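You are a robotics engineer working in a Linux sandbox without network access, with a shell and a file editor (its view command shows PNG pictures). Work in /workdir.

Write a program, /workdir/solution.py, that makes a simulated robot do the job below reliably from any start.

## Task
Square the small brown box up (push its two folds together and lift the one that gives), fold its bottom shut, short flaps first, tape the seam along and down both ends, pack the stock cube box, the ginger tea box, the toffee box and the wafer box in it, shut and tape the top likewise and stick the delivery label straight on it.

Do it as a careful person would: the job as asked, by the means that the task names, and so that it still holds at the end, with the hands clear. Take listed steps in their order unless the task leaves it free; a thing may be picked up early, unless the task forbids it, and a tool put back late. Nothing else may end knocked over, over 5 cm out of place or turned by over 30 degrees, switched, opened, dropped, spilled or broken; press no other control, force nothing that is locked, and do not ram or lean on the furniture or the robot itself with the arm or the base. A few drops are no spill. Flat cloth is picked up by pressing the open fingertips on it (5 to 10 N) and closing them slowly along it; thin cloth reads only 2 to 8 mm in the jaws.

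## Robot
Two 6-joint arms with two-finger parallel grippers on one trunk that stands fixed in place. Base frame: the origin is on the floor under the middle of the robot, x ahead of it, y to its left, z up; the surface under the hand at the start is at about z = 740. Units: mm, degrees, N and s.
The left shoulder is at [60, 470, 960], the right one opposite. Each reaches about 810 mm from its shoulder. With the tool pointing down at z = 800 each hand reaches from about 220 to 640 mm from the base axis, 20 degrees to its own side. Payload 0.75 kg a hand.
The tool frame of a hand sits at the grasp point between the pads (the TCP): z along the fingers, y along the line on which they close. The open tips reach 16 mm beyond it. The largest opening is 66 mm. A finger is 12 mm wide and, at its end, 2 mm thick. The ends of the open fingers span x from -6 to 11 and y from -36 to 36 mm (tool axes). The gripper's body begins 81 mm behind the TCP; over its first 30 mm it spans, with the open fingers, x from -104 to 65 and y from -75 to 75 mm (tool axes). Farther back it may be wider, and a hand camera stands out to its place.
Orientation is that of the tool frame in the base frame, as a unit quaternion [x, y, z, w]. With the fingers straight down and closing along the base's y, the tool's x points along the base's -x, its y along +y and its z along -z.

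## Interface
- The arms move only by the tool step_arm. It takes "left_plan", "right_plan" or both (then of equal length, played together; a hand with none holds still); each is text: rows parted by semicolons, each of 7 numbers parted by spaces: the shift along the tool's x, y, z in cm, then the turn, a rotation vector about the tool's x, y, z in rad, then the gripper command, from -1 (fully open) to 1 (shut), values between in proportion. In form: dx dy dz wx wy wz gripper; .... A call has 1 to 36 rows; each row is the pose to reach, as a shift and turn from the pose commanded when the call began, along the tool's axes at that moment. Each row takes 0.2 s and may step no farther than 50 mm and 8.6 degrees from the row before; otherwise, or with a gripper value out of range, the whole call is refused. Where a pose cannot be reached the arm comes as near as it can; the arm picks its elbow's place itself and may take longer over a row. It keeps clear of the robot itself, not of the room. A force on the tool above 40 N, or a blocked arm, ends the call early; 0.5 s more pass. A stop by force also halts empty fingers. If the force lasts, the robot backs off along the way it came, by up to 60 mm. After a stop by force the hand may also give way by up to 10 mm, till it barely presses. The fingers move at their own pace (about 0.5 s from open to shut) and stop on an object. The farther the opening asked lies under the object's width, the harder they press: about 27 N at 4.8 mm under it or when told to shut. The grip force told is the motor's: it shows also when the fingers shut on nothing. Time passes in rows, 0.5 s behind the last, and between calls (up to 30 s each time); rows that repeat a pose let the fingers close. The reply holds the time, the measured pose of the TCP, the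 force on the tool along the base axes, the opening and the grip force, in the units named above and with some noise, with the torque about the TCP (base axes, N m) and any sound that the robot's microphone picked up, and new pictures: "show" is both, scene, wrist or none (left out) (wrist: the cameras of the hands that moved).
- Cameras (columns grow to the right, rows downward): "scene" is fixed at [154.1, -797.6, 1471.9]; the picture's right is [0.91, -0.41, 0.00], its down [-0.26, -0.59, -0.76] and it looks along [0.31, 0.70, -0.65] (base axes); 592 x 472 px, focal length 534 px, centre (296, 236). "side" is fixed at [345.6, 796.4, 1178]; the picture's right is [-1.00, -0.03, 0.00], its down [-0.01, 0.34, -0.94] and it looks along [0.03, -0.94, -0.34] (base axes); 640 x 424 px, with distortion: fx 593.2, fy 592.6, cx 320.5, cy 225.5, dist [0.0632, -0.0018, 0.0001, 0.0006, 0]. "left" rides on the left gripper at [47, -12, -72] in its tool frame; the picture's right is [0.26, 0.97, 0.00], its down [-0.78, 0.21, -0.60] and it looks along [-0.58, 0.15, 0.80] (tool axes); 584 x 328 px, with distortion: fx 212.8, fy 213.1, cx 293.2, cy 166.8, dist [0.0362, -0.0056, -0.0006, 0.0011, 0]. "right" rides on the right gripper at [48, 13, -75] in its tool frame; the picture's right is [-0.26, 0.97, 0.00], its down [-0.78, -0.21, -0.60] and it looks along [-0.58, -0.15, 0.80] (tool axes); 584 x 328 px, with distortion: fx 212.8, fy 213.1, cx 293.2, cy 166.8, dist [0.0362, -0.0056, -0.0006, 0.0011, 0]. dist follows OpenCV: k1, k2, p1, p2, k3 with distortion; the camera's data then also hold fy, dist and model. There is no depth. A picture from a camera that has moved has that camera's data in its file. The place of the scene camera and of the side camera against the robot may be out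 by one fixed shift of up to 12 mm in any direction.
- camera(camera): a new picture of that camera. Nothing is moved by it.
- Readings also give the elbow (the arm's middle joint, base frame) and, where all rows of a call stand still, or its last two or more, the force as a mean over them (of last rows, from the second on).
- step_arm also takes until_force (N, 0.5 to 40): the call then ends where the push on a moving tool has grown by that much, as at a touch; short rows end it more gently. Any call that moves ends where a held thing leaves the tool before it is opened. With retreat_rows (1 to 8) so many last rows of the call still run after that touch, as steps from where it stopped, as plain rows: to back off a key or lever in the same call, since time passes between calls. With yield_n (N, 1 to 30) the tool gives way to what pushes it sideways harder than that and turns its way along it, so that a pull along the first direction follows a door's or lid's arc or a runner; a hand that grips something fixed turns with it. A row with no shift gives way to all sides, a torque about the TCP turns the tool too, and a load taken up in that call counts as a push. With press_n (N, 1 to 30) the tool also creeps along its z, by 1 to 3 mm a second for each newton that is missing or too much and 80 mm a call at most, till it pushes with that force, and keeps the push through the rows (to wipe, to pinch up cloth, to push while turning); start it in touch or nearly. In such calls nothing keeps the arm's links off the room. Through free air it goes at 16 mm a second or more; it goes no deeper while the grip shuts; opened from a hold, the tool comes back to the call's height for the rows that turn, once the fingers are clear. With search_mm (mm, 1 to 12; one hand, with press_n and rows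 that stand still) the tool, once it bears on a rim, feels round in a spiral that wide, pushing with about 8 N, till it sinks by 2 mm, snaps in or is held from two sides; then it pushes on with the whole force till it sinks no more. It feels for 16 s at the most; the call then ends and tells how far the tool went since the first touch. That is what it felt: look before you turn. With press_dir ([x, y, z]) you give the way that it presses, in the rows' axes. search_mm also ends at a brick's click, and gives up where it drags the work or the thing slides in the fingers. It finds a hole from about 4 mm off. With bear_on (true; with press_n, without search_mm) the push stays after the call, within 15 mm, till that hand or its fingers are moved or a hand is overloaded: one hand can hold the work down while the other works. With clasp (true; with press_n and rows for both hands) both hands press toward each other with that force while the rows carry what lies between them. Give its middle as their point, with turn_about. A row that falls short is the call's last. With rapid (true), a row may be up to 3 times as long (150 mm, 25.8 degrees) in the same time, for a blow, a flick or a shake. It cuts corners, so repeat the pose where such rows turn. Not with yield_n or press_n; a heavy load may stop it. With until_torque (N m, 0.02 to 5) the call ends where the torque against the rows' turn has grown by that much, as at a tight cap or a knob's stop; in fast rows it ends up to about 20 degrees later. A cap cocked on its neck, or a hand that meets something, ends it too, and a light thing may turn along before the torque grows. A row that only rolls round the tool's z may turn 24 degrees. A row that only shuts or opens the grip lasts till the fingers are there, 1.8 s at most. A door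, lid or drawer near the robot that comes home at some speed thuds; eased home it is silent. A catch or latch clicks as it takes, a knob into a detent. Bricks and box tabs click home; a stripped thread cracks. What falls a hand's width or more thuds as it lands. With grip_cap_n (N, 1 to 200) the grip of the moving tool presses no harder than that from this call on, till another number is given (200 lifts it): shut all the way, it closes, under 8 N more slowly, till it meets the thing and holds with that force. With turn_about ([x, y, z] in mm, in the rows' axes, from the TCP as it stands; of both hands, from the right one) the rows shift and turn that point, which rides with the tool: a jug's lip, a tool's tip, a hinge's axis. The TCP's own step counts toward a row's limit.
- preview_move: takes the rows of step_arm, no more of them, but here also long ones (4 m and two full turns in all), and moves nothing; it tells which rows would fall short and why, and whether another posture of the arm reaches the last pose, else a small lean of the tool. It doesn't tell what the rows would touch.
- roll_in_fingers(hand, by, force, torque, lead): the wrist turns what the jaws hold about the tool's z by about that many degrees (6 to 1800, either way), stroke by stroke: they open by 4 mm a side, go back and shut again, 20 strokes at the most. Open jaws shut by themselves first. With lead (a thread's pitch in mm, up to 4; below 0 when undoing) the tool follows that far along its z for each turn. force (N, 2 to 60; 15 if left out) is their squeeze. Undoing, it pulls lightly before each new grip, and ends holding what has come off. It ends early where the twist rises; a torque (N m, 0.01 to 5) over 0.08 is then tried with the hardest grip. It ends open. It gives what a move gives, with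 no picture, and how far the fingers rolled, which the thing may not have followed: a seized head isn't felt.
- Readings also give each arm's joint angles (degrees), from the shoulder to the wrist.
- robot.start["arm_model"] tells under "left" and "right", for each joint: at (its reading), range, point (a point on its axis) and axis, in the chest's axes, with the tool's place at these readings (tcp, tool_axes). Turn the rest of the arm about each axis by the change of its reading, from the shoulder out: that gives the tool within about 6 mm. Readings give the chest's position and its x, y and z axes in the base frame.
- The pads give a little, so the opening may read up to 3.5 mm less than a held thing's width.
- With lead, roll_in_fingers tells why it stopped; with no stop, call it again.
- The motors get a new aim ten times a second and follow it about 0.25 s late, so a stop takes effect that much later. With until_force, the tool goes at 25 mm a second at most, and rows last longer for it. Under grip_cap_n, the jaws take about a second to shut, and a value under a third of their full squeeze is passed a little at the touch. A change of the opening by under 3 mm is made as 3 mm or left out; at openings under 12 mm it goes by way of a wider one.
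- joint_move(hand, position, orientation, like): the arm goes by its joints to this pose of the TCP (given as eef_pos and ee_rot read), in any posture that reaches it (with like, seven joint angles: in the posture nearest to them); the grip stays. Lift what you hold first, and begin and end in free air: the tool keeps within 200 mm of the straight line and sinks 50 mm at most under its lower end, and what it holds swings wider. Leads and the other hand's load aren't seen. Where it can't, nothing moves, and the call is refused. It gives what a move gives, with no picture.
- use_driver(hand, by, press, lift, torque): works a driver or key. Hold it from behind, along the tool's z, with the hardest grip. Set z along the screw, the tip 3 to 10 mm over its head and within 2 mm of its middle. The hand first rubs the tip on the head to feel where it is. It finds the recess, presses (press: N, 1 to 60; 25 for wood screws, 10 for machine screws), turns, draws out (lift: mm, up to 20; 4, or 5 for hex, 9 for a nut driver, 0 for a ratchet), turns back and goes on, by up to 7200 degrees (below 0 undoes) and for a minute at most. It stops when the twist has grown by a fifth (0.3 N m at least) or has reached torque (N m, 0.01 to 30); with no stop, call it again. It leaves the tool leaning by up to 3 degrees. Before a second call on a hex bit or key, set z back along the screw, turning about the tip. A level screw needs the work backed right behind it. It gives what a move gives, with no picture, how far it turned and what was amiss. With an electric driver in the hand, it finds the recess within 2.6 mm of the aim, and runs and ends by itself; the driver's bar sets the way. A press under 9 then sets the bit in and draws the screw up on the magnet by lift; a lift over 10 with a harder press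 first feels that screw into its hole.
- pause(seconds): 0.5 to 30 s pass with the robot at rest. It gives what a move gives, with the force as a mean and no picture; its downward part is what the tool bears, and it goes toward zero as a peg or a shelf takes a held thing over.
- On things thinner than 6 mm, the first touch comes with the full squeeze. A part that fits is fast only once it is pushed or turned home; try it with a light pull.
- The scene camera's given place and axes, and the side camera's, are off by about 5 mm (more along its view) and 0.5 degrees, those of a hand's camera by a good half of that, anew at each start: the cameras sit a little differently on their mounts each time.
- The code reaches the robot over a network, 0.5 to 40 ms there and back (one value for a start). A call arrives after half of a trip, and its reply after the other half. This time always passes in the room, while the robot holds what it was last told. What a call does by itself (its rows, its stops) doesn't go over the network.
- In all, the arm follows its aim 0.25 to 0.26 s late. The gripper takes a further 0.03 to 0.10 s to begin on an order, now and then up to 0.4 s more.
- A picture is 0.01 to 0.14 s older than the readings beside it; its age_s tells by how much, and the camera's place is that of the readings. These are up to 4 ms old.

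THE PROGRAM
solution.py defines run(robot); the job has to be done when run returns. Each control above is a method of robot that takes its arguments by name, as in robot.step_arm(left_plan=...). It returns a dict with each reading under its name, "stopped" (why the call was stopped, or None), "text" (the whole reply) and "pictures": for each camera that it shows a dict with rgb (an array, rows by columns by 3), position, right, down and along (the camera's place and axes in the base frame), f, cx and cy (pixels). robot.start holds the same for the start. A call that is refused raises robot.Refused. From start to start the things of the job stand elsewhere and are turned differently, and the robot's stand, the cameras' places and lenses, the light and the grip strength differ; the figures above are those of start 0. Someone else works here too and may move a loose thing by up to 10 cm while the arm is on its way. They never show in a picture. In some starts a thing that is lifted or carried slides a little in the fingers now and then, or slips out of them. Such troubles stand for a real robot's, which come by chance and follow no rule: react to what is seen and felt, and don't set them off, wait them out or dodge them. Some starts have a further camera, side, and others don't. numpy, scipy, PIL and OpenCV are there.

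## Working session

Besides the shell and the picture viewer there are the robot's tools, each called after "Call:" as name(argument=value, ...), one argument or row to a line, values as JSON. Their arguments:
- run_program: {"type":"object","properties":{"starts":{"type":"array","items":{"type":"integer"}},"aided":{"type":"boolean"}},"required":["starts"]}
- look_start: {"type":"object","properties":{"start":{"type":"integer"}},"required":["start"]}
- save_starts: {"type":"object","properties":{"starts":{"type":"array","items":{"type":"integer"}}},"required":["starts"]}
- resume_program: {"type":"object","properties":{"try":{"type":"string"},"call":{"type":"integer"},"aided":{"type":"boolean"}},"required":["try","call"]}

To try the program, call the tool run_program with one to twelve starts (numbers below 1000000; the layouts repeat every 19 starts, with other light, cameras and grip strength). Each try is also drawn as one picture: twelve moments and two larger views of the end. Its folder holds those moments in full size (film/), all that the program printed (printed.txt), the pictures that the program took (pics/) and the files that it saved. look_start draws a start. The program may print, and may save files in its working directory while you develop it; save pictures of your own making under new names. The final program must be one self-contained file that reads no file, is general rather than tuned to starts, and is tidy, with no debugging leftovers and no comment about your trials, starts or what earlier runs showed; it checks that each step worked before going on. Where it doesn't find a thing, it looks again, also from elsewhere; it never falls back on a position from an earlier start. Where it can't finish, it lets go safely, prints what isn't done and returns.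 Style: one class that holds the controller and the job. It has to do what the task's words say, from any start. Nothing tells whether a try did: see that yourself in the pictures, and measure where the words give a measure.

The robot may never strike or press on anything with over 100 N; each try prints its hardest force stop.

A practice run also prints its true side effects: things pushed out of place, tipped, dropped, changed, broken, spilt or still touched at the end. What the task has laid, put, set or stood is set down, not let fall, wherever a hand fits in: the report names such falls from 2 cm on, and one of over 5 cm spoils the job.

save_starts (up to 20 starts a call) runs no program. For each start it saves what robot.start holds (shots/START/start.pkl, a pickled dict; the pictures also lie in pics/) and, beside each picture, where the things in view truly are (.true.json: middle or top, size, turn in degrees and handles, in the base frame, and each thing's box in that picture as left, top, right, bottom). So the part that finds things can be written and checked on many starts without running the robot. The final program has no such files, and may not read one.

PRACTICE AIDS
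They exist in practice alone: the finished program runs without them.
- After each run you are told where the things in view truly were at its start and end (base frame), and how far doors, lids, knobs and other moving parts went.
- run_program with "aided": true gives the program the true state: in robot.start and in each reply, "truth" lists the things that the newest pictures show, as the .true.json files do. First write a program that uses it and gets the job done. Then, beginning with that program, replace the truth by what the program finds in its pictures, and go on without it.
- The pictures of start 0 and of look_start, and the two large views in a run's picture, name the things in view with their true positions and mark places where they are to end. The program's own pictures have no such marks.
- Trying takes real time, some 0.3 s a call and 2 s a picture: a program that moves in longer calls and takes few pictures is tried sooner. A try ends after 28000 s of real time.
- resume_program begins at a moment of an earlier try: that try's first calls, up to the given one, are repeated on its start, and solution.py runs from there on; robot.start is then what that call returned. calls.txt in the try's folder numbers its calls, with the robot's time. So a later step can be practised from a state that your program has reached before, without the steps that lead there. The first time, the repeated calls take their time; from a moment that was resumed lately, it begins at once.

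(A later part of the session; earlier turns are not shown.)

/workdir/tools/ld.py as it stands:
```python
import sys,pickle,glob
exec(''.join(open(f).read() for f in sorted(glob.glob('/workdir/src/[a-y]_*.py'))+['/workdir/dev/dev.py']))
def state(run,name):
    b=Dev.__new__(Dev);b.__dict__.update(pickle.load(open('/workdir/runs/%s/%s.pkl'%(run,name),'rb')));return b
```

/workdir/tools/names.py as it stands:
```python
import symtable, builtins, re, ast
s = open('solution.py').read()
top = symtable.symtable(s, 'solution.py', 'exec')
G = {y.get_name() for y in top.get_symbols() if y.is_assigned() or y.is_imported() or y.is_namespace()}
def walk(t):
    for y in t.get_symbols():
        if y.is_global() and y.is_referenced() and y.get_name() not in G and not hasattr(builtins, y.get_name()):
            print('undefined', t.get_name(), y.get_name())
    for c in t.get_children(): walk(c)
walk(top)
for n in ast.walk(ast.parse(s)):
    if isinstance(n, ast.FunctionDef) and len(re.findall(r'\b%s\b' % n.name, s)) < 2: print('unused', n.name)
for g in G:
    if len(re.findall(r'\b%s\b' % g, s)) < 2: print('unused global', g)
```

```bash
cd /workdir && diff -r bak/src110 src | head -300
```

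```text
diff -r bak/src110/b_see.py src/b_see.py
23c23,26
<     """The colour of each pixel, as its place in COLOURS. To a dazzled camera, card and table are nearly white."""
---
>     """The colour of each pixel, as its place in COLOURS.
> 
>     In glare or shade, blue is only a little bluer than the table. To a dazzled camera, card and table are nearly white.
>     """
28a32,34
>     blue = (chroma(rgb, 1.2) - cast) @ [-1, 1]
>     bluer = blue - np.median(np.append(blue[colours == 0], [.21] * 500))
>     colours[(colours == 0) & (bluer > np.clip(.28 * light / table, .09, .17))] = COLOURS.index('blue')
35a42,48
> 
> 
> def allow_for_shade(view, colour, cast):
>     """Gives a colour to all pixels that have at least half its hue, however dark: so it looks inside the box."""
>     card, own = (SWATCHES[SWATCHES[:, 0] == COLOURS.index(name)][0, 1:] + cast for name in ('card', colour))
>     away = np.linalg.norm(np.dstack(view['layers'][:2]) - .9 * own - .1 * card, axis=2) / math.dist(own, card)
>     view['colours'][(away < .38) & (view['colours'] != COLOURS.index('hidden'))] = COLOURS.index(colour)
diff -r bak/src110/b_things.py src/b_things.py
53a54,58
> def astray(step):
>     """How much a step changes the numbers of a thing that lies loose: one for 2 mm, for a degree or so."""
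>     return max(np.abs(step[:2]).max() / 2, abs(wrap(step[2])), 20 * abs(round(step[3])))
> 
> 
diff -r bak/src110/b_ways.py src/b_ways.py
147c147,150
<     """The gun's pose with its roller at x, z on the seam and its length sloping by so many degrees."""
---
>     """The gun's pose with its roller at x, z on the seam and its length sloping by so many degrees.
> 
>     It is aimed a little to the left, as arm and jaws give way to the right.
>     """
149c152
<     return B @ pose([x, 1, z] - R @ ROLLER, R)
---
>     return B @ pose([x, 3 + 4 * abs(cos(slope)), z] - R @ ROLLER, R)
diff -r bak/src110/c_ctrl.py src/c_ctrl.py
366c366
<     def reach(self, hand, poses, ignore=()):
---
>     def reach(self, hand, poses, ignore=(), worst=WORST):
369c369
<         if merit < WORST:
---
>         if merit < worst:
diff -r bak/src110/e_find.py src/e_find.py
14c14
<         Fitted loosely, the box's flaps may be far from where they were.
---
>         Fitted loosely, the box's flaps may be far from where they were. In doubt, goods lie flat.
20c20,21
<             guesses = [self.search(views, model, [x for x in guesses if round(x[3]) == rest], steps) for rest in rests]
---
>             fits = [self.search(views, model, [x for x in guesses if round(x[3]) == rest], steps) for rest in rests]
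>             guesses = [max(fits, key=lambda x: self.cover(views, model(x)) * (9 + (name in GOODS and x[3] < .5)))]
44a46
>         Only what has fallen is sought on its other sides; a loose thing that is not found counts as fallen.
68c70
<             rests = range(kind['rests'] if attempt or fallen else 0) or [before[3:]]
---
>             rests = range(kind['rests']) if fallen or attempt and name in self.dropped else [before[3:]]
77a80,81
>         elif kind['rests']:
>             self.dropped[name] = hand
diff -r bak/src110/f_carry.py src/f_carry.py
32a33
>         self.dropped[name] = hand
35c36
<     def put(self, hand, way, opening, into=None):
---
>     def put(self, hand, way, opening, into=None, worst=WORST):
37c38
<         self.reach(hand, way, ('table',))
---
>         self.reach(hand, way, ('table',), worst)
54a56
>         """Sets what a hand holds down by the way that it came. A gun that comes to lie elsewhere counts as fallen."""
56,57c58,62
<         self.put(hand, way[:2:-1], opening)
<         self.note(name, self.known[name])
---
>         place = self.known[name]
>         self.put(hand, way[:2:-1], opening, worst=20 * WORST)
>         self.note(name, place)
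>         if astray(self.see(hand, name, here=True) - place) > 10 and name == 'tape gun':
>             self.dropped[name] = hand
66d70
<         self.see(hand, name, here=True)
diff -r bak/src110/g_job.py src/g_job.py
331,334c331,334
<         """The points in the box at which the right camera sees one of the goods. Shaded blue looks like the table."""
<         grid = np.mgrid[-95:96:10, -55:56:10, -12:-11].reshape(3, -1).T
<         colours = GOODS[name][0].replace('blue', 'blue table')
<         found = grid[self.shows(self.picture('right'), apply(self.box(), grid), colours)]
---
>         """The points in the box at which the right camera sees one of the goods."""
>         grid, view = np.mgrid[-95:96:10, -55:56:10, -12:-11].reshape(3, -1).T, self.picture('right')
>         allow_for_shade(view, GOODS[name][0], self.cast['right'])
>         found = grid[self.shows(view, apply(self.box(), grid), GOODS[name][0])]
470c470
<             if np.abs(away / [2, 2, 1, .1]).max() < (8 if merit(x) > 0 else 3):
---
>             if astray(away) < (8 if merit(x) > 0 else 3):
780c780
<             if self.attempt(what, step):
---
>             if not self.holding and self.attempt(what, step):
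```

```bash
cd /workdir && cat mk.sh mk2.sh && cat exp/j2.py | head -80 && python3 tools/names.py; awk 'length>120' src/*.py
```

```text
#!/bin/bash
cat "$@" > /workdir/solution.py && python3 -m py_compile /workdir/solution.py && rm -rf /workdir/__pycache__
#!/bin/bash
cd /workdir; ./mk.sh src/[a-y]_*.py dev/dev.py "$@"
def run(robot):
    Dev(robot).work()
unused run
unused __init__
unused global run
```

```bash
cd /workdir && cat src/e_find.py src/f_carry.py
```

```text
    # -------------------------------------------------------------- finding things

    def note(self, name, x):
        """Keeps what is known of a thing; the box is one thing in whichever stance."""
        self.known[name] = np.array(x, float)
        if name in STANCES:
            self.stance = name
        self.solids['box' if name in STANCES else name] = THINGS[name]['solids'](self.known[name])

    def fit(self, views, name, guesses, loosely=False):
        """A thing's numbers as some views show them, and whether its outline matches them well.

        Fitted loosely, the box's flaps may be far from where they were. In doubt, goods lie flat.
        """
        model, spread = THINGS[name]['model'], np.array(THINGS[name]['spread'])
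        steps = np.r_[20, 20, 10, np.where(spread[3:] > (2 if loosely else 10), 24, 0)]
        rests = {round(x[3]) for x in guesses if THINGS[name]['rests']}
        if len(rests) > 1:
            fits = [self.search(views, model, [x for x in guesses if round(x[3]) == rest], steps) for rest in rests]
            guesses = [max(fits, key=lambda x: self.cover(views, model(x)) * (9 + (name in GOODS and x[3] < .5)))]
        x, hits, sought, doubt = self.refine(views, model, self.search(views, model, guesses, steps), spread)
        return x, hits.sum() > max(.5 * sought.sum(), 12) and doubt[:3].max() < 2

    def discount_tape(self, views):
        """Takes the tape on the box for card in some views, lest it pass for the gun's roll."""
        pixels, groups = self.drawn(views, THINGS[self.stance]['model'](self.known[self.stance]))
        for view, seen in zip(views, pixels):
            on_box = grown(outline(view, seen, groups[CARD])[0], 4) & (view['colours'] == COLOURS.index('tape'))
            view['colours'][on_box] = COLOURS.index('card')

    def spot(self, views, name, low, high, headings, extras=()):
        """Guesses at a thing's numbers, from the patches of its colour between two corners of the table."""
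        if 'tape gun' in self.dropped:
            self.discount_tape(views)
        patches = self.blobs(views, THINGS[name]['look'], THINGS[name]['height'], low, high)
        guesses = [np.r_[p, a, extras] for p in patches for a in headings]
        if name == 'tape gun':
            return [np.r_[apply(gun_pose(x), -ROLL - 34 * EY * (round(x[3]) == 1))[:2], x[2:]] for x in guesses]
        return guesses

    def see(self, hand, name, here=False, otherwise=None):
        """Finds a thing anew with a hand's camera: from where that is, if here, and else or then from elsewhere.

        For the box, otherwise gives the angles that some flaps have if they are not as they should be.
        Only what has fallen is sought on its other sides; a loose thing that is not found counts as fallen.
        """
        kind, before, views, fallen = THINGS[name], self.known[name], [], name in self.dropped and not here
        x = before
        for attempt in range(4):
            wider = 60 * attempt + 140 * fallen
            if attempt or not here:
                if attempt > 1 and OTHER[hand] not in self.busy:
                    self.park(OTHER[hand])
                fan = 22 + 15 * attempt if name in BOX_HEIGHT else 180
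                places = self.viewpoints(hand, np.r_[x[:2], kind['height']],
                                         np.add(kind['distance'], [140 * (fallen and not attempt), wider]),
                                         np.add(kind['slant'], [0, 5 * attempt]),
                                         ('box' if name in (*STANCES, 'label') else name,),
                                         heading(x[:2] - SHOULDER[hand][:2]) + np.array([-fan, fan]))
                places = [q for q in places if all(apart(self.tool(hand, q), self.tool(hand, view['joints']))[1] > 35
                                                   for view in views)]
                if not places:
                    continue
                self.opening[hand] = OPEN
                self.go_to_any(hand, places, 4 * (name in STANCES))
            views = views[-1:] + [self.picture(hand)]
            turns = (0, 45, 90, 135) if name in GOODS else before[2] + np.arange(-20, 340 if fallen else 21, 20)
            area = before[:2] + np.array([[-1], [1]]) * (130 + wider + 100 * fallen)
            rests = range(kind['rests']) if fallen or attempt and name in self.dropped else [before[3:]]
            guesses = [before] + [guess for rest in rests for guess in self.spot(views, name, *area, turns, rest)]
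            guesses += [with_flaps(guess, otherwise) for guess in guesses if otherwise]
            x, sure = self.fit(views, name, guesses, attempt > 1)
            if sure:
                self.note(name, x)
                return x
            x = x if self.cover(views, kind['model'](x)) > 50 else before
        if fallen:
            self.seek(name)
        elif kind['rests']:
            self.dropped[name] = hand
        raise RuntimeError('the %s is not to be seen' % ('box' if name in STANCES else name))

    def seek(self, name):
        """Looks over the whole table for a thing that has fallen, and notes its likeliest place."""
        views = self.overview(self.random.uniform(-60, 60))
        guesses = [guess for rest in range(THINGS[name]['rests'])
                   for guess in self.spot(views, name, (100, -900), (950, 600), range(0, 360, 30), rest)]
        if guesses:
            self.note(name, self.fit(views, name, guesses)[0])

    def unmoved(self, hand, name):
        """Whether, seen from where a hand is, a thing still stands where it was found."""
        kind, before = THINGS[name], self.known[name]
        x, hits, sought, _ = self.refine([self.picture(hand)], kind['model'], before, np.minimum(kind['spread'], 4),
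                                         widths=(16, 8, 4, 3))
        return hits[0] >= .3 * sought[0] - 3 and np.linalg.norm(x[:2] - before[:2]) < (16 if name in STANCES else 8)

    def adjust(self, views, x, widths):
        """Fits the flat carton's place and the errors of both arms and their cameras to views of the carton."""
        def model(x):
            for hand, errors in zip(SIDE, x[3:].reshape(2, 15)):
                self.offset[hand], self.base[hand] = np.radians(errors[:6]), errors[6:9]
                turn = cv2.Rodrigues(np.radians(errors[12:]))[0]
                self.mount[hand] = shifted(MOUNT[hand], errors[9:12]) @ pose(R=turn)
            return flat_model(x)
        spread = [1e4] * 3 + [.8, .8, .8, 3, 3, 3, 12, 5, 5, 5, 4, 4, .3, .3, .3] * 2
        x, hits, sought, _ = self.refine(views, model, x, spread, np.r_[x[:3], np.zeros(30)], widths)
        model(x)
        return x, hits / np.maximum(sought, 1)

    def overview(self, shift):
        """Pictures of the whole table from both hands, high above it."""
        def above(hand, pitch):
            R = rot(EY, -pitch) @ rot(UP, -15 * SIDE[hand]) @ DOWN
            return pose([310 + 2 * pitch, 230 * SIDE[hand] - 100 + shift, 1110], R)
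        views = []
        for hand in sorted(SIDE, key=lambda h: -self.arm_gap(h, self.postures(h, above(h, -5))[0])[0]):
            self.reach(hand, [above(hand, -5), above(hand, 15)])
        for pitch in (-5, 15):
            self.move({hand: [above(hand, pitch)] * 2 for hand in SIDE})
            views += [self.picture(hand) for hand in SIDE]
        return views

    def tour(self, hand, target, count=7):
        """Pictures of a point from postures that differ as much as they can."""
        places = self.viewpoints(hand, target, (200, 430), (0, 55), ('unseen',), count=1200)
        chosen, views = [self.wanted[hand]], []
        for _ in range(min(count, len(places))):
            novelty = np.linalg.norm((places[:, None] - chosen) * [2, 2, 2, 1, 1.5, .7], axis=2).min(1)
            chosen.append(places[novelty.argmax()])
        chosen = chosen[1:]
        while chosen:
            self.travel(hand, chosen.pop(np.argmin([np.abs(q - self.wanted[hand]).sum() for q in chosen])))
            views.append(self.picture(hand))
        return views

    def table_edges(self, views):
        """How near to the robot and how far to the left the table top reaches."""
        grid = np.mgrid[150:700:5, -600:560:5, TABLE:TABLE + 1].reshape(3, -1).T
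        top = grid[sum(self.shows(view, grid, 'table') - .6 * ~self.shows(view, grid, 'hidden') for view in views) > 0]
        return np.percentile(top[:, 0], 1), np.percentile(top[:, 1], 99)

    def survey(self):
        """Calibrates both arms on the flat carton's outline, and finds everything on the table."""
        self.solids['unseen'] = [block(pose(), [STAND, -800, 700], [900, 600, 830]),
                                 block(pose(), [640, -800, 700], [900, 600, 1050])]
        views = self.overview(self.random.uniform(-60, 60) if self.cast else 0)
        guesses = self.spot(views, 'flat', (120, -600), (680, 100), range(-135, -40, 30))
        if not guesses:
            raise RuntimeError('the flat box is not to be seen')
        x = np.r_[self.search(views, flat_model, guesses, [24, 24, 12]), np.zeros(30)]
        x, _ = self.adjust(views, x, (40, 30, 20, 10, 5, 3))
        for hand in SIDE:
            self.park(OTHER[hand])
            views += self.tour(hand, apply(lying(x), [-60 * SIDE[hand], 0, 0]))
        x, shares = self.adjust(views, x, (30, 20, 10, 5, 3, 2, 2))
        if np.sort(shares)[2] < .35 - .04 * self.setbacks:
            raise RuntimeError('the pictures of the flat box do not agree')
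        self.note('flat', x[:3])
        if self.dazzled == {'left'}:
            views[:4] = views[1:4:2] + self.overview(250)[1::2]
        self.table = self.table_edges(views[:4])
        self.find_things(views)
        del self.solids['unseen']

    def find_things(self, views):
        """Finds the things round the carton: of the patches with a thing's colour, one that also has its outline."""
        areas = {'tape gun': ((200, -850), (780, -200), (-30, 0, 30, 60), 0),
                 'feeder': ((380, -150), (780, self.table[1]), (-30, 0, 30)),
                 'leaflet': ((550, -750), (1100, 250), (-30, 0, 30)),
                 **{name: ((170, -220), (740, 480), (0, 45, 90, 135), 0) for name in GOODS}}
        for name, area in areas.items():
            model = feeder_model if name == 'feeder' else THINGS[name]['model']
            guesses, fits = self.spot(views[:4], name, *area), []
            while guesses and len(fits) < 4 and not any(sure for _, sure in fits):
                rough = self.search(views[:4], model, guesses, np.r_[24, 24, 12, np.zeros(len(guesses[0]) - 3)])
                fits.append(self.fit(views, name, [rough]))
                guesses = [guess for guess in guesses if math.dist(guess[:2], rough[:2]) > 120 and name != 'leaflet']
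            if fits:
                self.note(name, max(fits, key=lambda fit: fit[1])[0])
            elif name != 'leaflet':
                raise RuntimeError('the %s is not to be seen' % name)

    # -------------------------------------------------------------- carrying things

    def take(self, hand, name, script, options, width, opening, force):
        """Closes a hand on a thing, the best way that a script gives, and gives the option for that way.

        A way goes down to the grip in three poses; the fourth is where the thing would be put back.
        """
        def plan():
            option, _ = self.best(options, lambda *o: self.rate(hand, script(*o), (name, 'table'), opening)[0])
            self.reach(hand, script(*option), (name, 'table'))
            return option, script(*option)
        for _ in range(5):
            self.opening[hand], before = opening, self.known[name]
            plan()
            change = self.see(hand, name, here=True) - before
            if abs(change[3]) > .5:
                raise RuntimeError('the %s has tipped over' % name)
            if np.linalg.norm(change[:2]) > 15:
                continue
            self.opening[hand] = opening
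            option, way = plan()
            self.move({hand: way[1]}, mm=16)
            self.settle(hand)
            if self.unmoved(hand, name):
                self.move({hand: way[2]}, mm=8)
                if -5 < self.jaws(hand, 0, rows=6, grip_cap_n=force) - width < 9:
                    self.holding[hand] = (name, way, opening, width)
                    del self.solids[name]
                    return option
                self.jaws(hand, opening, grip_cap_n=200)
            self.move({hand: way[1::-1]}, mm=16)
        self.dropped[name] = hand
        raise RuntimeError('the fingers missed the %s' % name)

    def put(self, hand, way, opening, into=None, worst=WORST):
        """Sets what a hand holds down at the end of a way, and goes back along it."""
        self.reach(hand, way, ('table',), worst)
        if into and not self.unmoved(hand, into):
            raise RuntimeError('the box has been moved')
        self.move({hand: way[1:-1]}, mm=14)
        self.settle(hand)
        self.move({hand: way[-1]}, mm=6)
        self.unload(hand)
        self.jaws(hand, opening, rows=3)
        self.move({hand: way[1::-1] if into else descent(way[-1])[0]}, mm=14, grip_cap_n=200)

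    def lost(self, hand):
        return hand in self.holding and self.reading[hand + '_width'] < self.holding[hand][3] - 7

    def unload(self, hand):
        self.load[hand], self.held[hand] = np.zeros(4), np.zeros((0, 4))
        return self.holding.pop(hand)[0]

    def put_back(self, hand):
        """Sets what a hand holds down by the way that it came. A gun that comes to lie elsewhere counts as fallen."""
        name, way, opening, _ = self.holding[hand]
        place = self.known[name]
        self.put(hand, way[:2:-1], opening, worst=20 * WORST)
        self.note(name, place)
        if astray(self.see(hand, name, here=True) - place) > 10 and name == 'tape gun':
            self.dropped[name] = hand

    def draw(self, hand, name, script, options, *grasp):
        """Draws a thing over the table, to a place that comes first in each of a script's options."""
        place, *_ = self.take(hand, name, script, options, *grasp)
        _, way, *grasp = self.holding[hand]
        self.known[name], self.holding[hand] = place, (name, way[:3] + way[-1:], *grasp)
        self.move({hand: way[3:]}, mm=7, deg=3)
        self.put_back(hand)

    def drag(self, name, point, pull, turns, force, slants=(6,)):
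        """Draws a thing over the table by bearing on it with the shut right hand."""
        options = [(abs(slant) / 4, turn, slant) for turn in turns for slant in slants]
        way, _ = self.choose('right', partial(dragging, point, pull), options, (name, 'table'), 0)
        self.opening['right'] = 0
        self.reach('right', way, (name, 'table'))
        self.move({'right': way[1]}, mm=12)
        self.move({'right': [shifted(way[2], -(force and self.bear('right', force)) * UP), way[3]]}, mm=6)

    def grip_for(self, hand, name, solid, grips):
        """The best of some grips on one of the goods, and its merit."""
        return self.best(grips, lambda *grip: self.rate(hand, goods_picking(solid, *grip), (name, 'table'), OPEN)[0])

    def lift_goods(self, hand, name, grips):
        """Picks up one of the goods, and gives the tool's pose in its frame."""
        def script(*grip):
            return goods_picking(self.solids[name][0], *grip)
        half = self.solids[name][0][1]
        pitch, _, side = self.take(hand, name, script, grips, 2 * half[1] - 1, OPEN, 6)
        grip = shifted(goods_grip(half, pitch, 0, side), (self.at(hand) - self.aim(hand))[2, 3] * UP)
        self.load[hand] = GOODS_LOAD
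        self.held[hand] = np.array([[*apply(inv(grip), [x, 0, 0]), half[2]] for x in (-24, 0, 24)])
        self.move({hand: self.holding[hand][1][4:]}, mm=14)
        return grip

    def handy(self, name, x):
        """The merit of the right hand's grip for packing one of the goods that lies at x."""
        return self.grip_for('right', name, goods_solids(name, x)[0], PACKING_GRIPS)[1]

    def free_spots(self, name):
        """The spots on the left of the table where one of the goods would lie clear of everything."""
        spots = [np.r_[x, y, turn, self.known[name][3]] for y in np.arange(-40, self.table[1] - 50, 40)
                 for x in np.arange(max(self.table[0] + 38, 265), 510, 45) for turn in range(-165, 180, 45)]
        return [x for x in spots if gap(goods_solids(name, x)[0], self.obstacles((name,))) > 25]

    def draw_goods(self, name, free=lambda x: True):
        """Draws one of the goods nearer, best to a free spot, if it can only be gripped askew, or else not at all."""
        def script(x, *grip):
            return goods_picking(self.solids[name][0], *grip)[:3] + goods_picking(goods_solids(name, x)[0], *grip)[2:3]

        def liftable(x):
            return max(self.grip_for(hand, name, goods_solids(name, x)[0], LEVEL_GRIPS)[1] for hand in SIDE)

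        def merits(x):
            for share in (1, .5):
                yield 3 * gap(goods_solids(name, start + share * (x - start))[0], self.obstacles((name,))) - 45 * share
            if gripped:
                yield self.rate(hand, script(x, *grips[hand][0]), (name, 'table'), OPEN)[0] + 15
            yield liftable(x) - 12 * (not free(x))
        start, (solid,) = self.known[name], self.solids[name]
        if liftable(start) >= 0:
            return
        grips = {hand: self.grip_for(hand, name, solid, SHIFTING_GRIPS) for hand in SIDE}
        hand = max(SIDE, key=lambda h: grips[h][1])
        gripped = grips[hand][1] > -12
        across, turns = (range(-40, 81, 40), range(-75, 76, 25)) if gripped else (range(-40, 161, 40), [0])
        places = [start + [*shift, 0] for shift in itertools.product(range(-120, 41, 40), across, turns)]
        (place,), _ = self.best([(math.dist(x[:2], (430, 60)) / 20 + abs(x[2] - start[2]) / 15, x) for x in places],
                                lambda x: least(merits(x)))
        if gripped:
            options = [(cost, place, *grip) for cost, *grip in SHIFTING_GRIPS]
            self.draw(hand, name, script, options, 2 * solid[1][1], OPEN, 6)
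        else:
            top = np.r_[self.see('right', name)[:2], TABLE + 2 * solid[1][2] + 4]
            self.drag(name, top, np.r_[place[:2] - top[:2], 0], range(-180, 180, 30), 6, (20, 32, 44, -20, -32, -44))
            self.note(name, place)
            self.see('right', name)

    def shift_goods(self, name, spots):
        """Sets one of the goods on one of some spots, best where the right hand can take it; tells whether it could."""
        def spot_for(hand, grip):
            def merit(x):
                way = descent(goods_solids(name, x)[0][0] @ grip)
                found = self.rate(hand, way, (name, 'table'), OPEN, load=GOODS_LOAD)[0]
                return found if found < WORST else found + np.clip(self.handy(name, x) - 20, -12, 0)
            return self.best([(abs(x[1]) / 100 + max(self.table[0] + 75 - x[0], 0) / 8, x) for x in spots], merit)
        self.draw_goods(name)
        solid, = self.solids[name]
        grips = {hand: self.grip_for(hand, name, solid, SHIFTING_GRIPS) for hand in SIDE}
        merits = {hand: merit - abs(roll) / 1.5 + 4 * SIDE[hand] for hand, ((pitch, roll, side), merit) in grips.items()
                  if merit > WORST and spot_for(hand, goods_grip(solid[1], pitch, 0, side))[1] > -12}
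        if not merits:
            return False
        hand = max(merits, key=merits.get)
        grip = self.lift_goods(hand, name, SHIFTING_GRIPS)
        (spot,), _ = spot_for(hand, grip)
        self.put(hand, descent(goods_solids(name, spot)[0][0] @ grip), OPEN)
        self.note(name, spot)
        return True

    def choose_both(self, script, options, openings, ignore=()):
        """The ways that a script gives the two hands for the best of its options, and their merit."""
        def merits(*option):
            for hand, opening in zip(SIDE, openings):
                yield self.rate(hand, script(hand, *option), ('box', *ignore), opening)[0]
        option, merit = self.best(options, lambda *o: least(merits(*o)))
        return {hand: script(hand, *option) for hand in SIDE}, merit

    def together(self, ways, openings, ignore=('box',)):
        """Takes both hands to the beginnings of their ways."""
        for hand, opening in zip(SIDE, openings):
            self.opening[hand] = opening
            self.reach(hand, ways[hand], ignore)
            self.busy.add(hand)
        self.busy.clear()

    def both(self, ways, first, last, mm):
        """Moves both hands through a stretch of their ways."""
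        self.move({hand: ways[hand][first:last + 1] for hand in SIDE}, mm=mm, deg=6)
```

```bash
cd /workdir && (python3 tools/dry4.py > /tmp/dry4.txt 2>&1 &) ; cat lg; ./lg 112_start256 468 484 | cut -c1-260; ./lg 112_start275 450 463 | cut -c1-260
```

```text
#!/bin/bash
# lg run from to [regex to drop]
awk -v a=$2 -v b=$3 '{n=($1=="fit"||$1==">"||$1=="TROUBLE")?$2:($1!~/^[0-9]+$/)?m:$1; m=n; if(n+0>=a&&n+0<=b)print}' /workdir/runs/$1/log.txt | grep -Ev "${4:-travel.*\| *$}" | sed -E 's/ t=[0-9]+//; s/\/move//; s/^([0-9]+ |fit [0-9]+ )([a-z_]+\/)*([a-z_]+\/[a-z_]+:)/\1\3/; s/ w66.0| w65.9| w66.1| w0.0| w0.1//g; s/ \| *$//; s/ \|//g; s/-0([] ])/0\1/g; s/; the commanded.*//; s/a move ended early: //'
468 roll_on/roll:2157 R [614 -311 883] e[5 -9 1] F[11 -4 -8] w22.0 phi 147 t90 roller [120 -7 14] fk [123 6 15] box [-6 -9 0]
> 468 heard: rip
469 roll_on/roll:2157 R [620 -313 898] e[3 -6 0] F[4 -3 -8] w23.2 phi 152 t90 roller [120 -5 42] fk [121 6 55] box [-6 -9 0]
> 469 heard: rip, rip
470 tape/roll:2157 R [526 -246 1040] e[-1 0 -3] F[6 0 -6] w21.7 phi 108 t90 roller [98 -2 75] fk [104 3 77] box [-5 -9 0]
472 land/roll:2157 R [451 -192 1045] e[0 0 13] F[4 1 2] w21.7 phi 97 t90 roller [42 -4 66] fk [53 10 65] box [-5 -9 0]
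> 472 heard: rip, rip
473 seal/tape:2210 L [427 -94 860] e[6 -9 41] F[-2 1 18]
474 tape/roll:2157 R [330 -110 1044] e[1 -1 12] F[4 3 2] w21.7 phi 97 t90 roller [-105 -4 65] fk [-95 9 65] box [-5 -9 0]
> 474 heard: rip, rip, rip, rip
475 tape/roll:2157 R [168 -16 1010] e[0 -2 0] F[0 -4 -3] w21.7 phi 49 t94 roller [-138 -7 51] fk [-127 4 59] box [-5 -9 0]
476 tape/roll:2157 R [128 58 918] e[0 0 1] F[1 -4 -2] w21.7 phi 14 t78 roller [-138 -8 49] fk [-130 6 59] box [-5 -9 0]
478 roll_on/roll:2157 R [138 49 908] e[-7 3 -1] F[-4 8 -8] w23.2 phi 20 t79 roller [-132 -7 23] fk [-117 6 46] box [-5 -9 0]
> 478 heard: rip
479 roll_on/roll:2157 R [132 52 893] e[-16 1 -1] F[-2 -2 -1] w23.2 phi 16 t79 roller [-133 -5 18] fk [-119 10 47] box [-5 -9 0]
> 479 right hand out of reach, approached as far as the arm can: row 7 (row 7: the arm would meet the robot's body; short by 4.0 mm and 1.0 degrees)
480 roll/anchor:1076 L [426 -94 859] e[6 -9 40] F[-2 3 18] box [-5 -9 0]
481 roll/anchor:1076 R [133 52 892] e[1 -1 0] F[0 0 -4] w23.6 box [-5 -9 0]
TROUBLE 481 shut and tape the top RuntimeError('an arm could not follow') ['seal:2259', 'tape:2214', 'roll_on:2174', 'roll:2157', 'move:1077']
MARK T482 call 482
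483 let_go:2366 L [434 -53 926] e[1 0 1] F[6 -4 -1]
484 let_go:2366 R [95 20 941] e[0 -1 -3] F[-1 5 -7] w23.6 red t [133 -13 944] y-39 t79
450 seal/tape:2210 L [439 -66 860] e[7 -8 40] F[-3 4 18] w65.8 btf 53
451 tape/roll:2157 R [340 -79 1045] e[1 -1 19] F[2 1 3] w21.8 btf 48 phi 97 t95 roller [-103 -1 66] fk [-93 12 72] box [-4 -10 0]
> 451 heard: snap
452 tape/roll:2157 R [188 23 1006] e[-2 -1 0] F[0 -4 -3] w21.8 btf 42 phi 50 t98 roller [-135 6 48] fk [-130 4 57] box [-4 -10 0]
453 tape/roll:2157 R [153 101 919] e[-2 1 2] F[0 -5 -1] w21.8 phi 15 t79 roller [-131 -1 50] fk [-133 6 59] box [-4 -10 0]
455 roll_on/roll:2157 R [159 93 908] e[-10 3 0] F[-5 10 -8] w23.2 phi 21 t80 roller [-133 -12 21] fk [-120 5 46] box [-4 -10 0]
456 roll_on/roll:2157 R [162 99 891] e[-9 2 -1] F[-3 3 -7] w23.2 phi 19 t79 roller [-131 -9 10] fk [-121 9 33] box [-4 -10 0]
457 roll_on/roll:2157 R [150 105 908] e[0 -1 0] F[-1 1 -6] w23.2 phi 13 t80 roller [-136 -10 44] fk [-128 8 68] box [-4 -10 0]
458 roll_on/roll:2157 R [156 93 909] e[-16 5 1] F[-8 9 -6] w24.6 phi 18 t82 roller [-132 -10 28] fk [-116 10 65] box [-4 -10 0]
459 roll_on/roll:2157 R [153 98 893] e[-19 1 1] F[-4 -1 -2] w24.9 phi 14 t83 roller [-131 -9 25] fk [-118 14 66] box [-4 -10 0]
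> 459 right hand out of reach, approached as far as the arm can: row 7 (row 7: the arm would meet the robot's body; short by 5.0 mm and 1.0 degrees)
460 roll/anchor:1076 L [440 -67 859] e[8 -8 40] F[-3 3 19] w65.8 box [-4 -10 0]
461 roll/anchor:1076 R [153 97 893] e[0 -1 -1] F[-1 0 -5] w24.9 box [-4 -10 0]
TROUBLE 461 shut and tape the top RuntimeError('an arm could not follow') ['seal:2259', 'tape:2214', 'roll_on:2174', 'roll:2157', 'move:1077']
MARK T462 call 462
463 let_go:2366 L [448 -26 926] e[-1 -1 0] F[5 -5 -1] w65.8 ftf 51 ltf 87 rtf 87
```

```bash
cd /workdir && cat src/c_ctrl.py
```

```text
# ------------------------------------------------------------------ the controller and the job
# A way is a list of tool poses, and a script gives one for each option (cost, ...). A way's merit grows with what the
# joints have to spare and with the room round the arm.

BEST, GOOD, WORST = 27, 8, -25
PACKING_GRIPS = [(pitch / 4 - 2, pitch, 0, side) for pitch in (8, 15) for side in (1, -1)]
SHIFTING_GRIPS = [(abs(pitch) / 8 + abs(roll) / 1.5, pitch, roll, side) for pitch in (0, 12, -12, 24, -24, 36)
                  for roll in (0, 9, -9, 17, -17, 23, -23, 28, -28) for side in (1, -1)]
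LEVEL_GRIPS = [grip for grip in SHIFTING_GRIPS if abs(grip[2]) < 12]
GUN_LIFTS = [(abs(aside - 76) / 10 - turn / 8 + nearer / 15, aside, turn, nearer)
             for aside in (76, 60) for turn in (0, -20, -40, -50, -60) for nearer in (0, 50, 100)]


def least(merits):
    """The least of some merits; once one is hopeless, the rest are not worked out."""
    found = BEST
    for merit in merits:
        found = min(found, merit)
        if found < WORST:
            break
    return found


def crossing(a, b):
    """The corners of a joint path from a to b. Where the wrist comes straight, no other joint moves."""
    if a[4] * b[4] >= 0:
        return [a, b]
    straight = a + (b - a) * a[4] / (a[4] - b[4])
    return [a, *[straight + np.sign(a[4]) * bend * np.eye(6)[4] for bend in (.16, .035, -.095, -.16)], b]


class Packer:
    """The two arms, what is known of the table, and the job."""

    def __init__(self, robot):
        self.robot = robot
        self.reading = robot.start
        self.random = np.random.default_rng(0)
        # Calibration: joint offsets, shift of the arm's base, pose of the camera on the hand.
        self.offset = {h: np.zeros(6) for h in SIDE}
        self.base = {h: np.zeros(3) for h in SIDE}
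        self.mount = dict(MOUNT)
        self.cast = {}
        self.dazzled = {h for h in SIDE if np.percentile(robot.start['pictures'][h]['rgb'], 65) > 230}
        # Control: wanted joint readings, their last direction, a correction, and the pose last commanded.
        self.wanted = {h: self.joints(h) for h in SIDE}
        self.way = {h: np.zeros(6) for h in SIDE}
        self.trim = {h: np.zeros(6) for h in SIDE}
        self.load = {h: np.zeros(4) for h in SIDE}
        self.command = {h: forward(h, q - lag(h, q, 0, self.load[h])) for h, q in self.wanted.items()}
        self.opening = {h: OPEN for h in SIDE}
        self.adrift = set()
        # The room: each thing's numbers and blocks, balls round what each hand holds, and the hands that are at work.
        self.known = {}
        self.stance = 'flat'
        self.table = None
        self.solids = {'stand': [block(pose(), [-200, -800, 700], [STAND, 800, 836])],
                       'shoulders': [block(pose(p), [-90, -90, -150], [ahead, 90, top])
                                     for p in SHOULDER.values() for ahead, top in ((80, 50), (108, -70))]}
        self.held = {h: np.zeros((0, 4)) for h in SIDE}
        self.holding = {}
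        self.busy = set()
        self.heard = ''
        # The job: the places of box, gun and label, how gun and label are held, what is packed and what has fallen.
        self.bench = self.filling = self.gun_home = self.laid = self.grip = self.pinch = None
        self.seat = np.zeros(5)
        self.packed, self.dropped = {}, {}
        self.setbacks = 0

    # -------------------------------------------------------------- where the arms are

    def joints(self, hand):
        return np.radians(np.delete(self.reading[hand + '_joint angles'], 2))

    def tool(self, hand, q):
        return shifted(forward(hand, q + self.offset[hand]), self.base[hand])

    def at(self, hand):
        return self.tool(hand, self.joints(hand))

    def aim(self, hand):
        return self.tool(hand, self.wanted[hand])

    def pressing(self, hand, direction):
        """How far a hand is held back from its aim: about 2 mm for each newton."""
        return (self.aim(hand) - self.at(hand))[:3, 3] @ direction

    def postures(self, hand, T):
        found = [q - self.offset[hand] for q in inverse(hand, shifted(T, -self.base[hand]))]
        return [q for q in found if (q > JOINT_LOW).all() and (q < JOINT_HIGH).all()]

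    def balls(self, hand, path, opening=None, held=None):
        """Centres (postures x balls x 3) and radii of the balls round an arm, its hand and its load."""
        if opening is None:
            opening = self.reading[hand + '_width'] if hand in self.holding else self.opening[hand]
        points, _, R = chain(hand, np.atleast_2d(path) + self.offset[hand])
        points = points + self.base[hand]
        local = np.vstack([hand_balls(hand, opening), self.held[hand] if held is None else held])
        share = np.linspace(.15, 1, 6)[:, None]
        fore = points[:, 4:5] + share * (points[:, 2:3] - points[:, 4:5])
        centres = points[:, 5:6] + local[:, :3] @ R.transpose(0, 2, 1)
        return np.concatenate([centres, fore], 1), np.r_[local[:, 3], [36] * 6]

    def obstacles(self, ignore=()):
        return [solid for name in self.solids if name not in ignore for solid in self.solids[name]]

    def arm_gap(self, hand, path):
        """For each posture, the distance to the other arm."""
        (centres, radii), (theirs, sizes) = self.balls(hand, path), self.balls(OTHER[hand], self.wanted[OTHER[hand]])
        square = (centres ** 2).sum(-1)[..., None] + (theirs[0] ** 2).sum(-1) - 2 * centres @ theirs[0].T
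        return ((np.sqrt(np.maximum(square, 0)) - sizes).min(-1) - radii).min(1)

    def clearance(self, hand, path, ignore=(), opening=None, held=None):
        """For each posture, the least distance to the table, the things on it and the other arm."""
        centres, radii = self.balls(hand, path, opening, held)
        room = np.full(centres.shape[:2], 999.0) if 'table' in ignore else centres[..., 2] - TABLE
        for solid in self.obstacles(ignore):
            room = np.minimum(room, block_distance(centres, solid))
        room = (room - radii).min(1)
        return room if 'arm' in ignore else np.minimum(room, self.arm_gap(hand, path) - 15)

    # -------------------------------------------------------------- planning

    def follow(self, hand, q, poses, counts):
        """The joint path from q along straight lines through poses, or None if the arm cannot follow."""
        path, start = [q], self.tool(hand, q)
        for T, count in zip(poses, counts):
            done, step = 0.0, 1 / count
            while done < 1 - 1e-9:
                found = self.postures(hand, between(start, T, min(1, done + step)))
                found = [f for f in found if np.abs(f - path[-1]).max() < .25]
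                if found:
                    path.append(found[0])
                    done, step = done + step, min(2 * step, 1 / count)
                elif step * count > .2:
                    step /= 2
                else:
                    return None
            start = T

    @staticmethod
    def counts(start, poses, mm, deg):
        steps = [apart(A, B) for A, B in zip([start] + poses, poses)]
        return [max(1, math.ceil(max(far / mm, turn / deg))) for far, turn in steps]

    def ways(self, hand, poses):
        """The joint paths, one for each posture of the wrist that can do it, through these poses."""
        counts = self.counts(poses[0], poses[1:], 30, 7)
        paths = [self.follow(hand, q, poses[1:], counts) for q in self.postures(hand, poses[0])]
        return [p for p in paths if p is not None]

    @staticmethod
    def ease(path):
        """Degrees to spare along a path: to the joint ends, a stretched elbow and a straight wrist."""
        return math.degrees(min((path - JOINT_LOW).min(), (JOINT_HIGH - path).min(), path[:, 2].min() - .4,
                                np.abs(path[:, 4]).min() + .05))

    def rate(self, hand, poses, ignore=(), opening=None, held=None, load=None):
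        """The merit (BEST at most) of the best joint path through poses, and that path."""
        best = (-999, None)
        for path in self.ways(hand, poses):
            spare = STRENGTH - burden(hand, path, self.load[hand] if load is None else load)[:, 1].max()
            ease = min(self.ease(path), 10 * spare)
            room = self.clearance(hand, path, (*ignore, 'arm'), opening, held).min()
            merit = min(ease, 15) + min(room, 12) + 4 * min(ease - 4, 0) + 4 * min(room - 1, 0)
            merit -= .3 * np.abs(path[0] - self.wanted[hand]).sum()
            best = max(best, (merit, path), key=lambda r: r[0])
        return best

    @staticmethod
    def best(options, merit):
        """Of options (cost, ...), the one whose merit less its cost is greatest, without its cost; and its merit."""
        score, found = -9999, (None, -999)
        for cost, *option in sorted(options, key=lambda o: o[0]):
            if score >= BEST - 2 - cost:
                break
            value = merit(*option)
            if value - cost > score:
                score, found = value - cost, (option, value)
        return found

    def choose(self, hand, script, options, ignore=(), opening=None):
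        """The poses that a script gives for the best of its options, and their merit."""
        option, merit = self.best(options, lambda *o: self.rate(hand, script(*o), ignore, opening)[0])
        return script(*option), merit

    def route(self, hand, start, goal):
        """Corners of a joint path between two postures that keeps clear of everything and spares load and shoulder.

        What the hand holds stays over the table.
        """
        ends, scale = np.array([start, goal]), np.array([500, 500, 400, 200, 250, 120])
        at_ends, margin = self.clearance(hand, ends), 22

        def length(a, b):
            return np.linalg.norm((a - b) * scale, axis=-1)

        def lever(path):
            return np.abs(np.cross(self.load[hand][:3], chain(hand, path)[2][:, 2])[:, 1]).max()

        def strain(path):
            return burden(hand, path, self.load[hand])[:, 1].max()

        def overhang(path):
            x, y, _ = chain(hand, path)[0][:, 5].T
            return max(self.table[0] + 45 - x.min(), y.max() + 45 - self.table[1], 0) if hand in self.holding else 0

        def free(a, b):
            path = np.vstack([np.linspace(c, d, int(length(c, d) / 12) + 2)
                              for c, d in itertools.pairwise(crossing(a, b))])
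            if lever(path) > max(lever(ends) + 1, 16) or strain(path) > max(strain(ends) + .05, STRENGTH - 1) \
                    or overhang(path) > overhang(ends) + 3 + 30 * (22 - margin):
                return False
            needed = np.minimum((at_ends - 2 + margin / 150 * length(path[:, None], ends)).min(1), margin)
            return (self.clearance(hand, path) >= needed).all()

        if free(start, goal):
            return [start, goal]
        trees = [[[start]], [[goal]]]
        for attempt in range(1600):
            mine, theirs, margin = trees[attempt % 2], trees[1 - attempt % 2], min(22, 28 - attempt / 70)
            branch = mine[self.random.integers(len(mine))]
            new = branch[-1] + self.random.uniform(0, .4) * (theirs[0][0] - branch[-1])
            new = new + (self.random.normal(size=6) - [0, 1, .5, 0, 0, 0]) * self.random.uniform(20, 110) / scale
            new = np.clip(new, np.maximum(JOINT_LOW, [-1, -.9, .5, -9, -9, -9]),
                          np.minimum(JOINT_HIGH, [1.8, 9, 2.7, 9, 9, 9]))
            if abs(new[4]) < .2 or not free(branch[-1], new):
                continue
            mine.append(branch + [new])
            nearest = min(theirs, key=lambda b: length(b[-1], new) * self.random.uniform(.6, 1))
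            if free(new, nearest[-1]):
                corners = (mine[-1] + nearest[::-1])[::1 - 2 * (attempt % 2)]
                short = [0]
                while short[-1] < len(corners) - 1:
                    short.append(next(k for k in range(len(corners) - 1, short[-1], -1)
                                      if k == short[-1] + 1 or free(corners[short[-1]], corners[k])))
                return [corners[k] for k in short]
        raise RuntimeError('the %s arm has no free way' % hand)

    # -------------------------------------------------------------- moving

    def call(self, control, **arguments):
        """Calls one of the robot's controls, and keeps its readings and what was heard."""
        reply = getattr(self.robot, control)(**arguments)
        if 'clock' in reply:
            self.reading = reply
        self.heard += ''.join(line for line in reply['text'].split('\n') if line.startswith('heard'))
        return reply

    def play(self, paths, **options):
        """Plays joint paths of equal length, aiming past sag and friction, and tells whether the arms kept to them.

        After a mere jolt it goes on.
        """
        first = stops = 0
        while first < len(next(iter(paths.values()))):
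            plans = {hand + '_plan': self.rows(hand, path[first:first + 36]) for hand, path in paths.items()}
            reply = self.call('step_arm', **plans, **options)
            if not reply['stopped'] and 'out of reach' not in reply['text']:
                first, paths = first + 36, {hand: self.as_gone(hand, path) for hand, path in paths.items()}
                continue
            jolt = re.search(r'row (\d+).*(held thing left|passed its limit)', reply['text'])
            first, stops = first + (int(jolt[1]) - 1 if jolt else 0), stops + 1
            harmless = jolt and stops < 3 and all(
                not self.lost(hand) and apart(self.at(hand), self.tool(hand, path[first]))[0] < 30
                for hand, path in paths.items())
            for hand in paths:
                q = self.wanted[hand] = self.joints(hand)
                self.command[hand] = forward(hand, q - .5 * lag(hand, q, 0, self.load[hand]))
                self.way[hand], self.trim[hand] = np.zeros(6), np.zeros(6)
            for hand in SIDE:
                self.anchor(hand)
            if not reply['stopped']:
                return False
            if not harmless:
                raise RuntimeError('a move was %s' % reply['stopped'])
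        return True

    def as_gone(self, hand, path):
        """A nearly straight wrist may bend the other way instead of rolling round. Then the path goes on that way."""
        rolled = (self.joints(hand) - self.wanted[hand]) * [0, 0, 0, 1, 0, 1]
        if abs(rolled[3]) > np.pi / 2:
            bent = np.array([*path, self.wanted[hand]]) * [1, 1, 1, 1, -1, 1]
            *path, self.wanted[hand] = bent + np.pi * np.sign(rolled)
        return path

    def anchor(self, hand):
        """Rows build on the last command, which a stop leaves in doubt: this sets it anew, if the robot allows it."""
        aim = self.wanted[hand] + self.trim[hand] - lag(hand, self.wanted[hand], self.way[hand], self.load[hand])
        T = forward(hand, aim)
        try:
            self.call('joint_move', hand=hand, like=np.insert(np.degrees(aim), 2, 0).tolist(),
                      position=T[:3, 3].tolist(), orientation=Rotation.from_matrix(T[:3, :3]).as_quat().tolist())
            self.command[hand] = T
            self.adrift.discard(hand)
        except self.robot.Refused:
            self.adrift.add(hand)

    def rows(self, hand, path):
        """The plan for step_arm that takes an arm along a joint path."""
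        origin, rows = inv(self.command[hand]), []
        for q in path:
            self.way[hand] = np.clip(self.way[hand] + np.degrees(q - self.wanted[hand]) / .1, -1, 1)
            self.wanted[hand] = q
            self.trim[hand] = self.trim[hand] * (self.trim[hand] * self.way[hand] > 0)
            aim = forward(hand, q + self.trim[hand] - lag(hand, q, self.way[hand], self.load[hand]))
            far, turn = apart(self.command[hand], aim)
            self.command[hand] = between(self.command[hand], aim, 1 / max(far / 49, turn / 8.4, 1))
            step = origin @ self.command[hand]
            gripper = 1 if hand in self.holding else 1 - 2 * self.opening[hand] / OPEN
            rows.append(' '.join('%.6f' % v for v in (*step[:3, 3] / 10, *rotvec(step[:3, :3]), gripper)))
        return ';'.join(rows)

    def move(self, targets, mm=24, deg=5, **options):
        """Moves hands along straight lines, each to a pose or through a list of poses, mm and deg a row."""
        targets = {h: [T] if isinstance(T, np.ndarray) else list(T) for h, T in targets.items()}
        counts = np.max([self.counts(self.aim(h), T, mm, deg) for h, T in targets.items()], 0)
        paths = {h: [self.wanted[h]] for h in targets}
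        for leg, count in enumerate(counts):
            for count in (count, 2 * count, 4 * count):
                legs = {h: self.follow(h, paths[h][-1], [T[leg]], [count]) for h, T in targets.items()}
                if any(p is None for p in legs.values()):
                    raise RuntimeError('a move is out of reach')
                if len({len(p) for p in legs.values()}) == 1:
                    break
            for hand, path in legs.items():
                paths[hand] += list(path[1:]) + [path[-1]] * (max(map(len, legs.values())) - len(path))
        if not self.play({h: p[1:] for h, p in paths.items()}, **options):
            raise RuntimeError('an arm could not follow')

    def travel(self, hand, goal, tries=3):
        """Takes an arm round whatever is in its way to a posture, more slowly if it carries something.

        With a load that would tip, the wrist changes sides where the forearm is level.
        """
        self.trim[hand], ends, path = np.zeros(6), [self.wanted[hand], goal], []
        pace = .65 if hand in self.holding else 1
        if self.load[hand][:3].any() and ends[0][4] * goal[4] < 0:
            ends[1:1] = [np.r_[.3, -.35, 2.15, np.sign(q[3:5]) * [1.57, .2], .5 - 1.57 * np.sign(q[3])] for q in ends]
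        stops = [q for a, b in zip(ends[::2], ends[1::2]) for q in self.route(hand, a, b)]
        for a, b in [leg for pair in itertools.pairwise(stops) for leg in itertools.pairwise(crossing(*pair))]:
            poses = [forward(hand, q) for q in np.linspace(a, b, 13)]
            far, turn = 12 * np.max([apart(*pair) for pair in itertools.pairwise(poses)], 0)
            count = math.ceil(max(far / 36, turn / 6.8, np.abs(a - b).max() / .2, .5) / pace)
            shares = (.3, *range(1, count), count - .3) if np.delete(a - b, 4).any() else ()
            path += [a + (b - a) * k / count for k in (*shares, count)]
        if not self.play({hand: path + [goal]}) or not np.allclose(self.wanted[hand], goal):
            if tries == 1:
                raise RuntimeError('the %s arm could not follow' % hand)
            self.travel(hand, goal, tries - 1)
        elif hand in self.adrift:
            self.anchor(hand)

    def go_to_any(self, hand, postures, plain=0):
        """Travels to the nearest of some postures; plain is how much it counts that the forearm is not rolled."""
        self.travel(hand, min(postures, key=lambda q: np.abs(q - self.wanted[hand]).sum() + plain * abs(q[3])))

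    def park(self, hand):
        rest = pose([300, 450 * SIDE[hand], 1090], rot(EY, -25) @ DOWN)
        rests = [rest @ pose(R=rot(UP, roll)) for roll in range(0, 360, 45)]
        self.go_to_any(hand, [q for T in rests for q in self.postures(hand, T)])

    def reach(self, hand, poses, ignore=(), worst=WORST):
        """Travels to the first of some poses, in the posture from which the rest are best followed."""
        merit, path = self.rate(hand, poses, ignore)
        if merit < worst:
            raise RuntimeError('the %s hand cannot get at its work' % hand)
        if OTHER[hand] not in self.busy and self.arm_gap(hand, path).min() < 50:
            self.park(OTHER[hand])
        self.travel(hand, path[0])

    def settle(self, *hands):
        """Makes up for what friction still holds the joints back."""
        for hand in hands:
            error = self.wanted[hand] - self.joints(hand)
            self.trim[hand] = self.trim[hand] + np.where(error * self.way[hand] > 0, error, 0)
        self.play({h: [self.wanted[h]] for h in hands})

    def bear(self, hand, force):
        """Lowers a hand till it bears down with this force, and gives how far. The arm is stiffer close in."""
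        step = max(1.2, (np.linalg.norm((self.aim(hand)[:3, 3] - SHOULDER[hand])[:2]) / 300) ** 2)
        for count in range(1, 16):
            self.move({hand: shifted(self.aim(hand), -step * UP)})
            if self.reading[hand + '_contact_force'][2] > force:
                return count * step
        raise RuntimeError('the %s hand finds nothing to bear on' % hand)

    def jaws(self, hand, opening, rows=2, **options):
        """Opens or shuts a hand where it is, and gives the opening that it comes to."""
        self.opening[hand] = opening
        self.play({hand: [self.wanted[hand]] * rows}, **options)
        return self.reading[hand + '_width']
```

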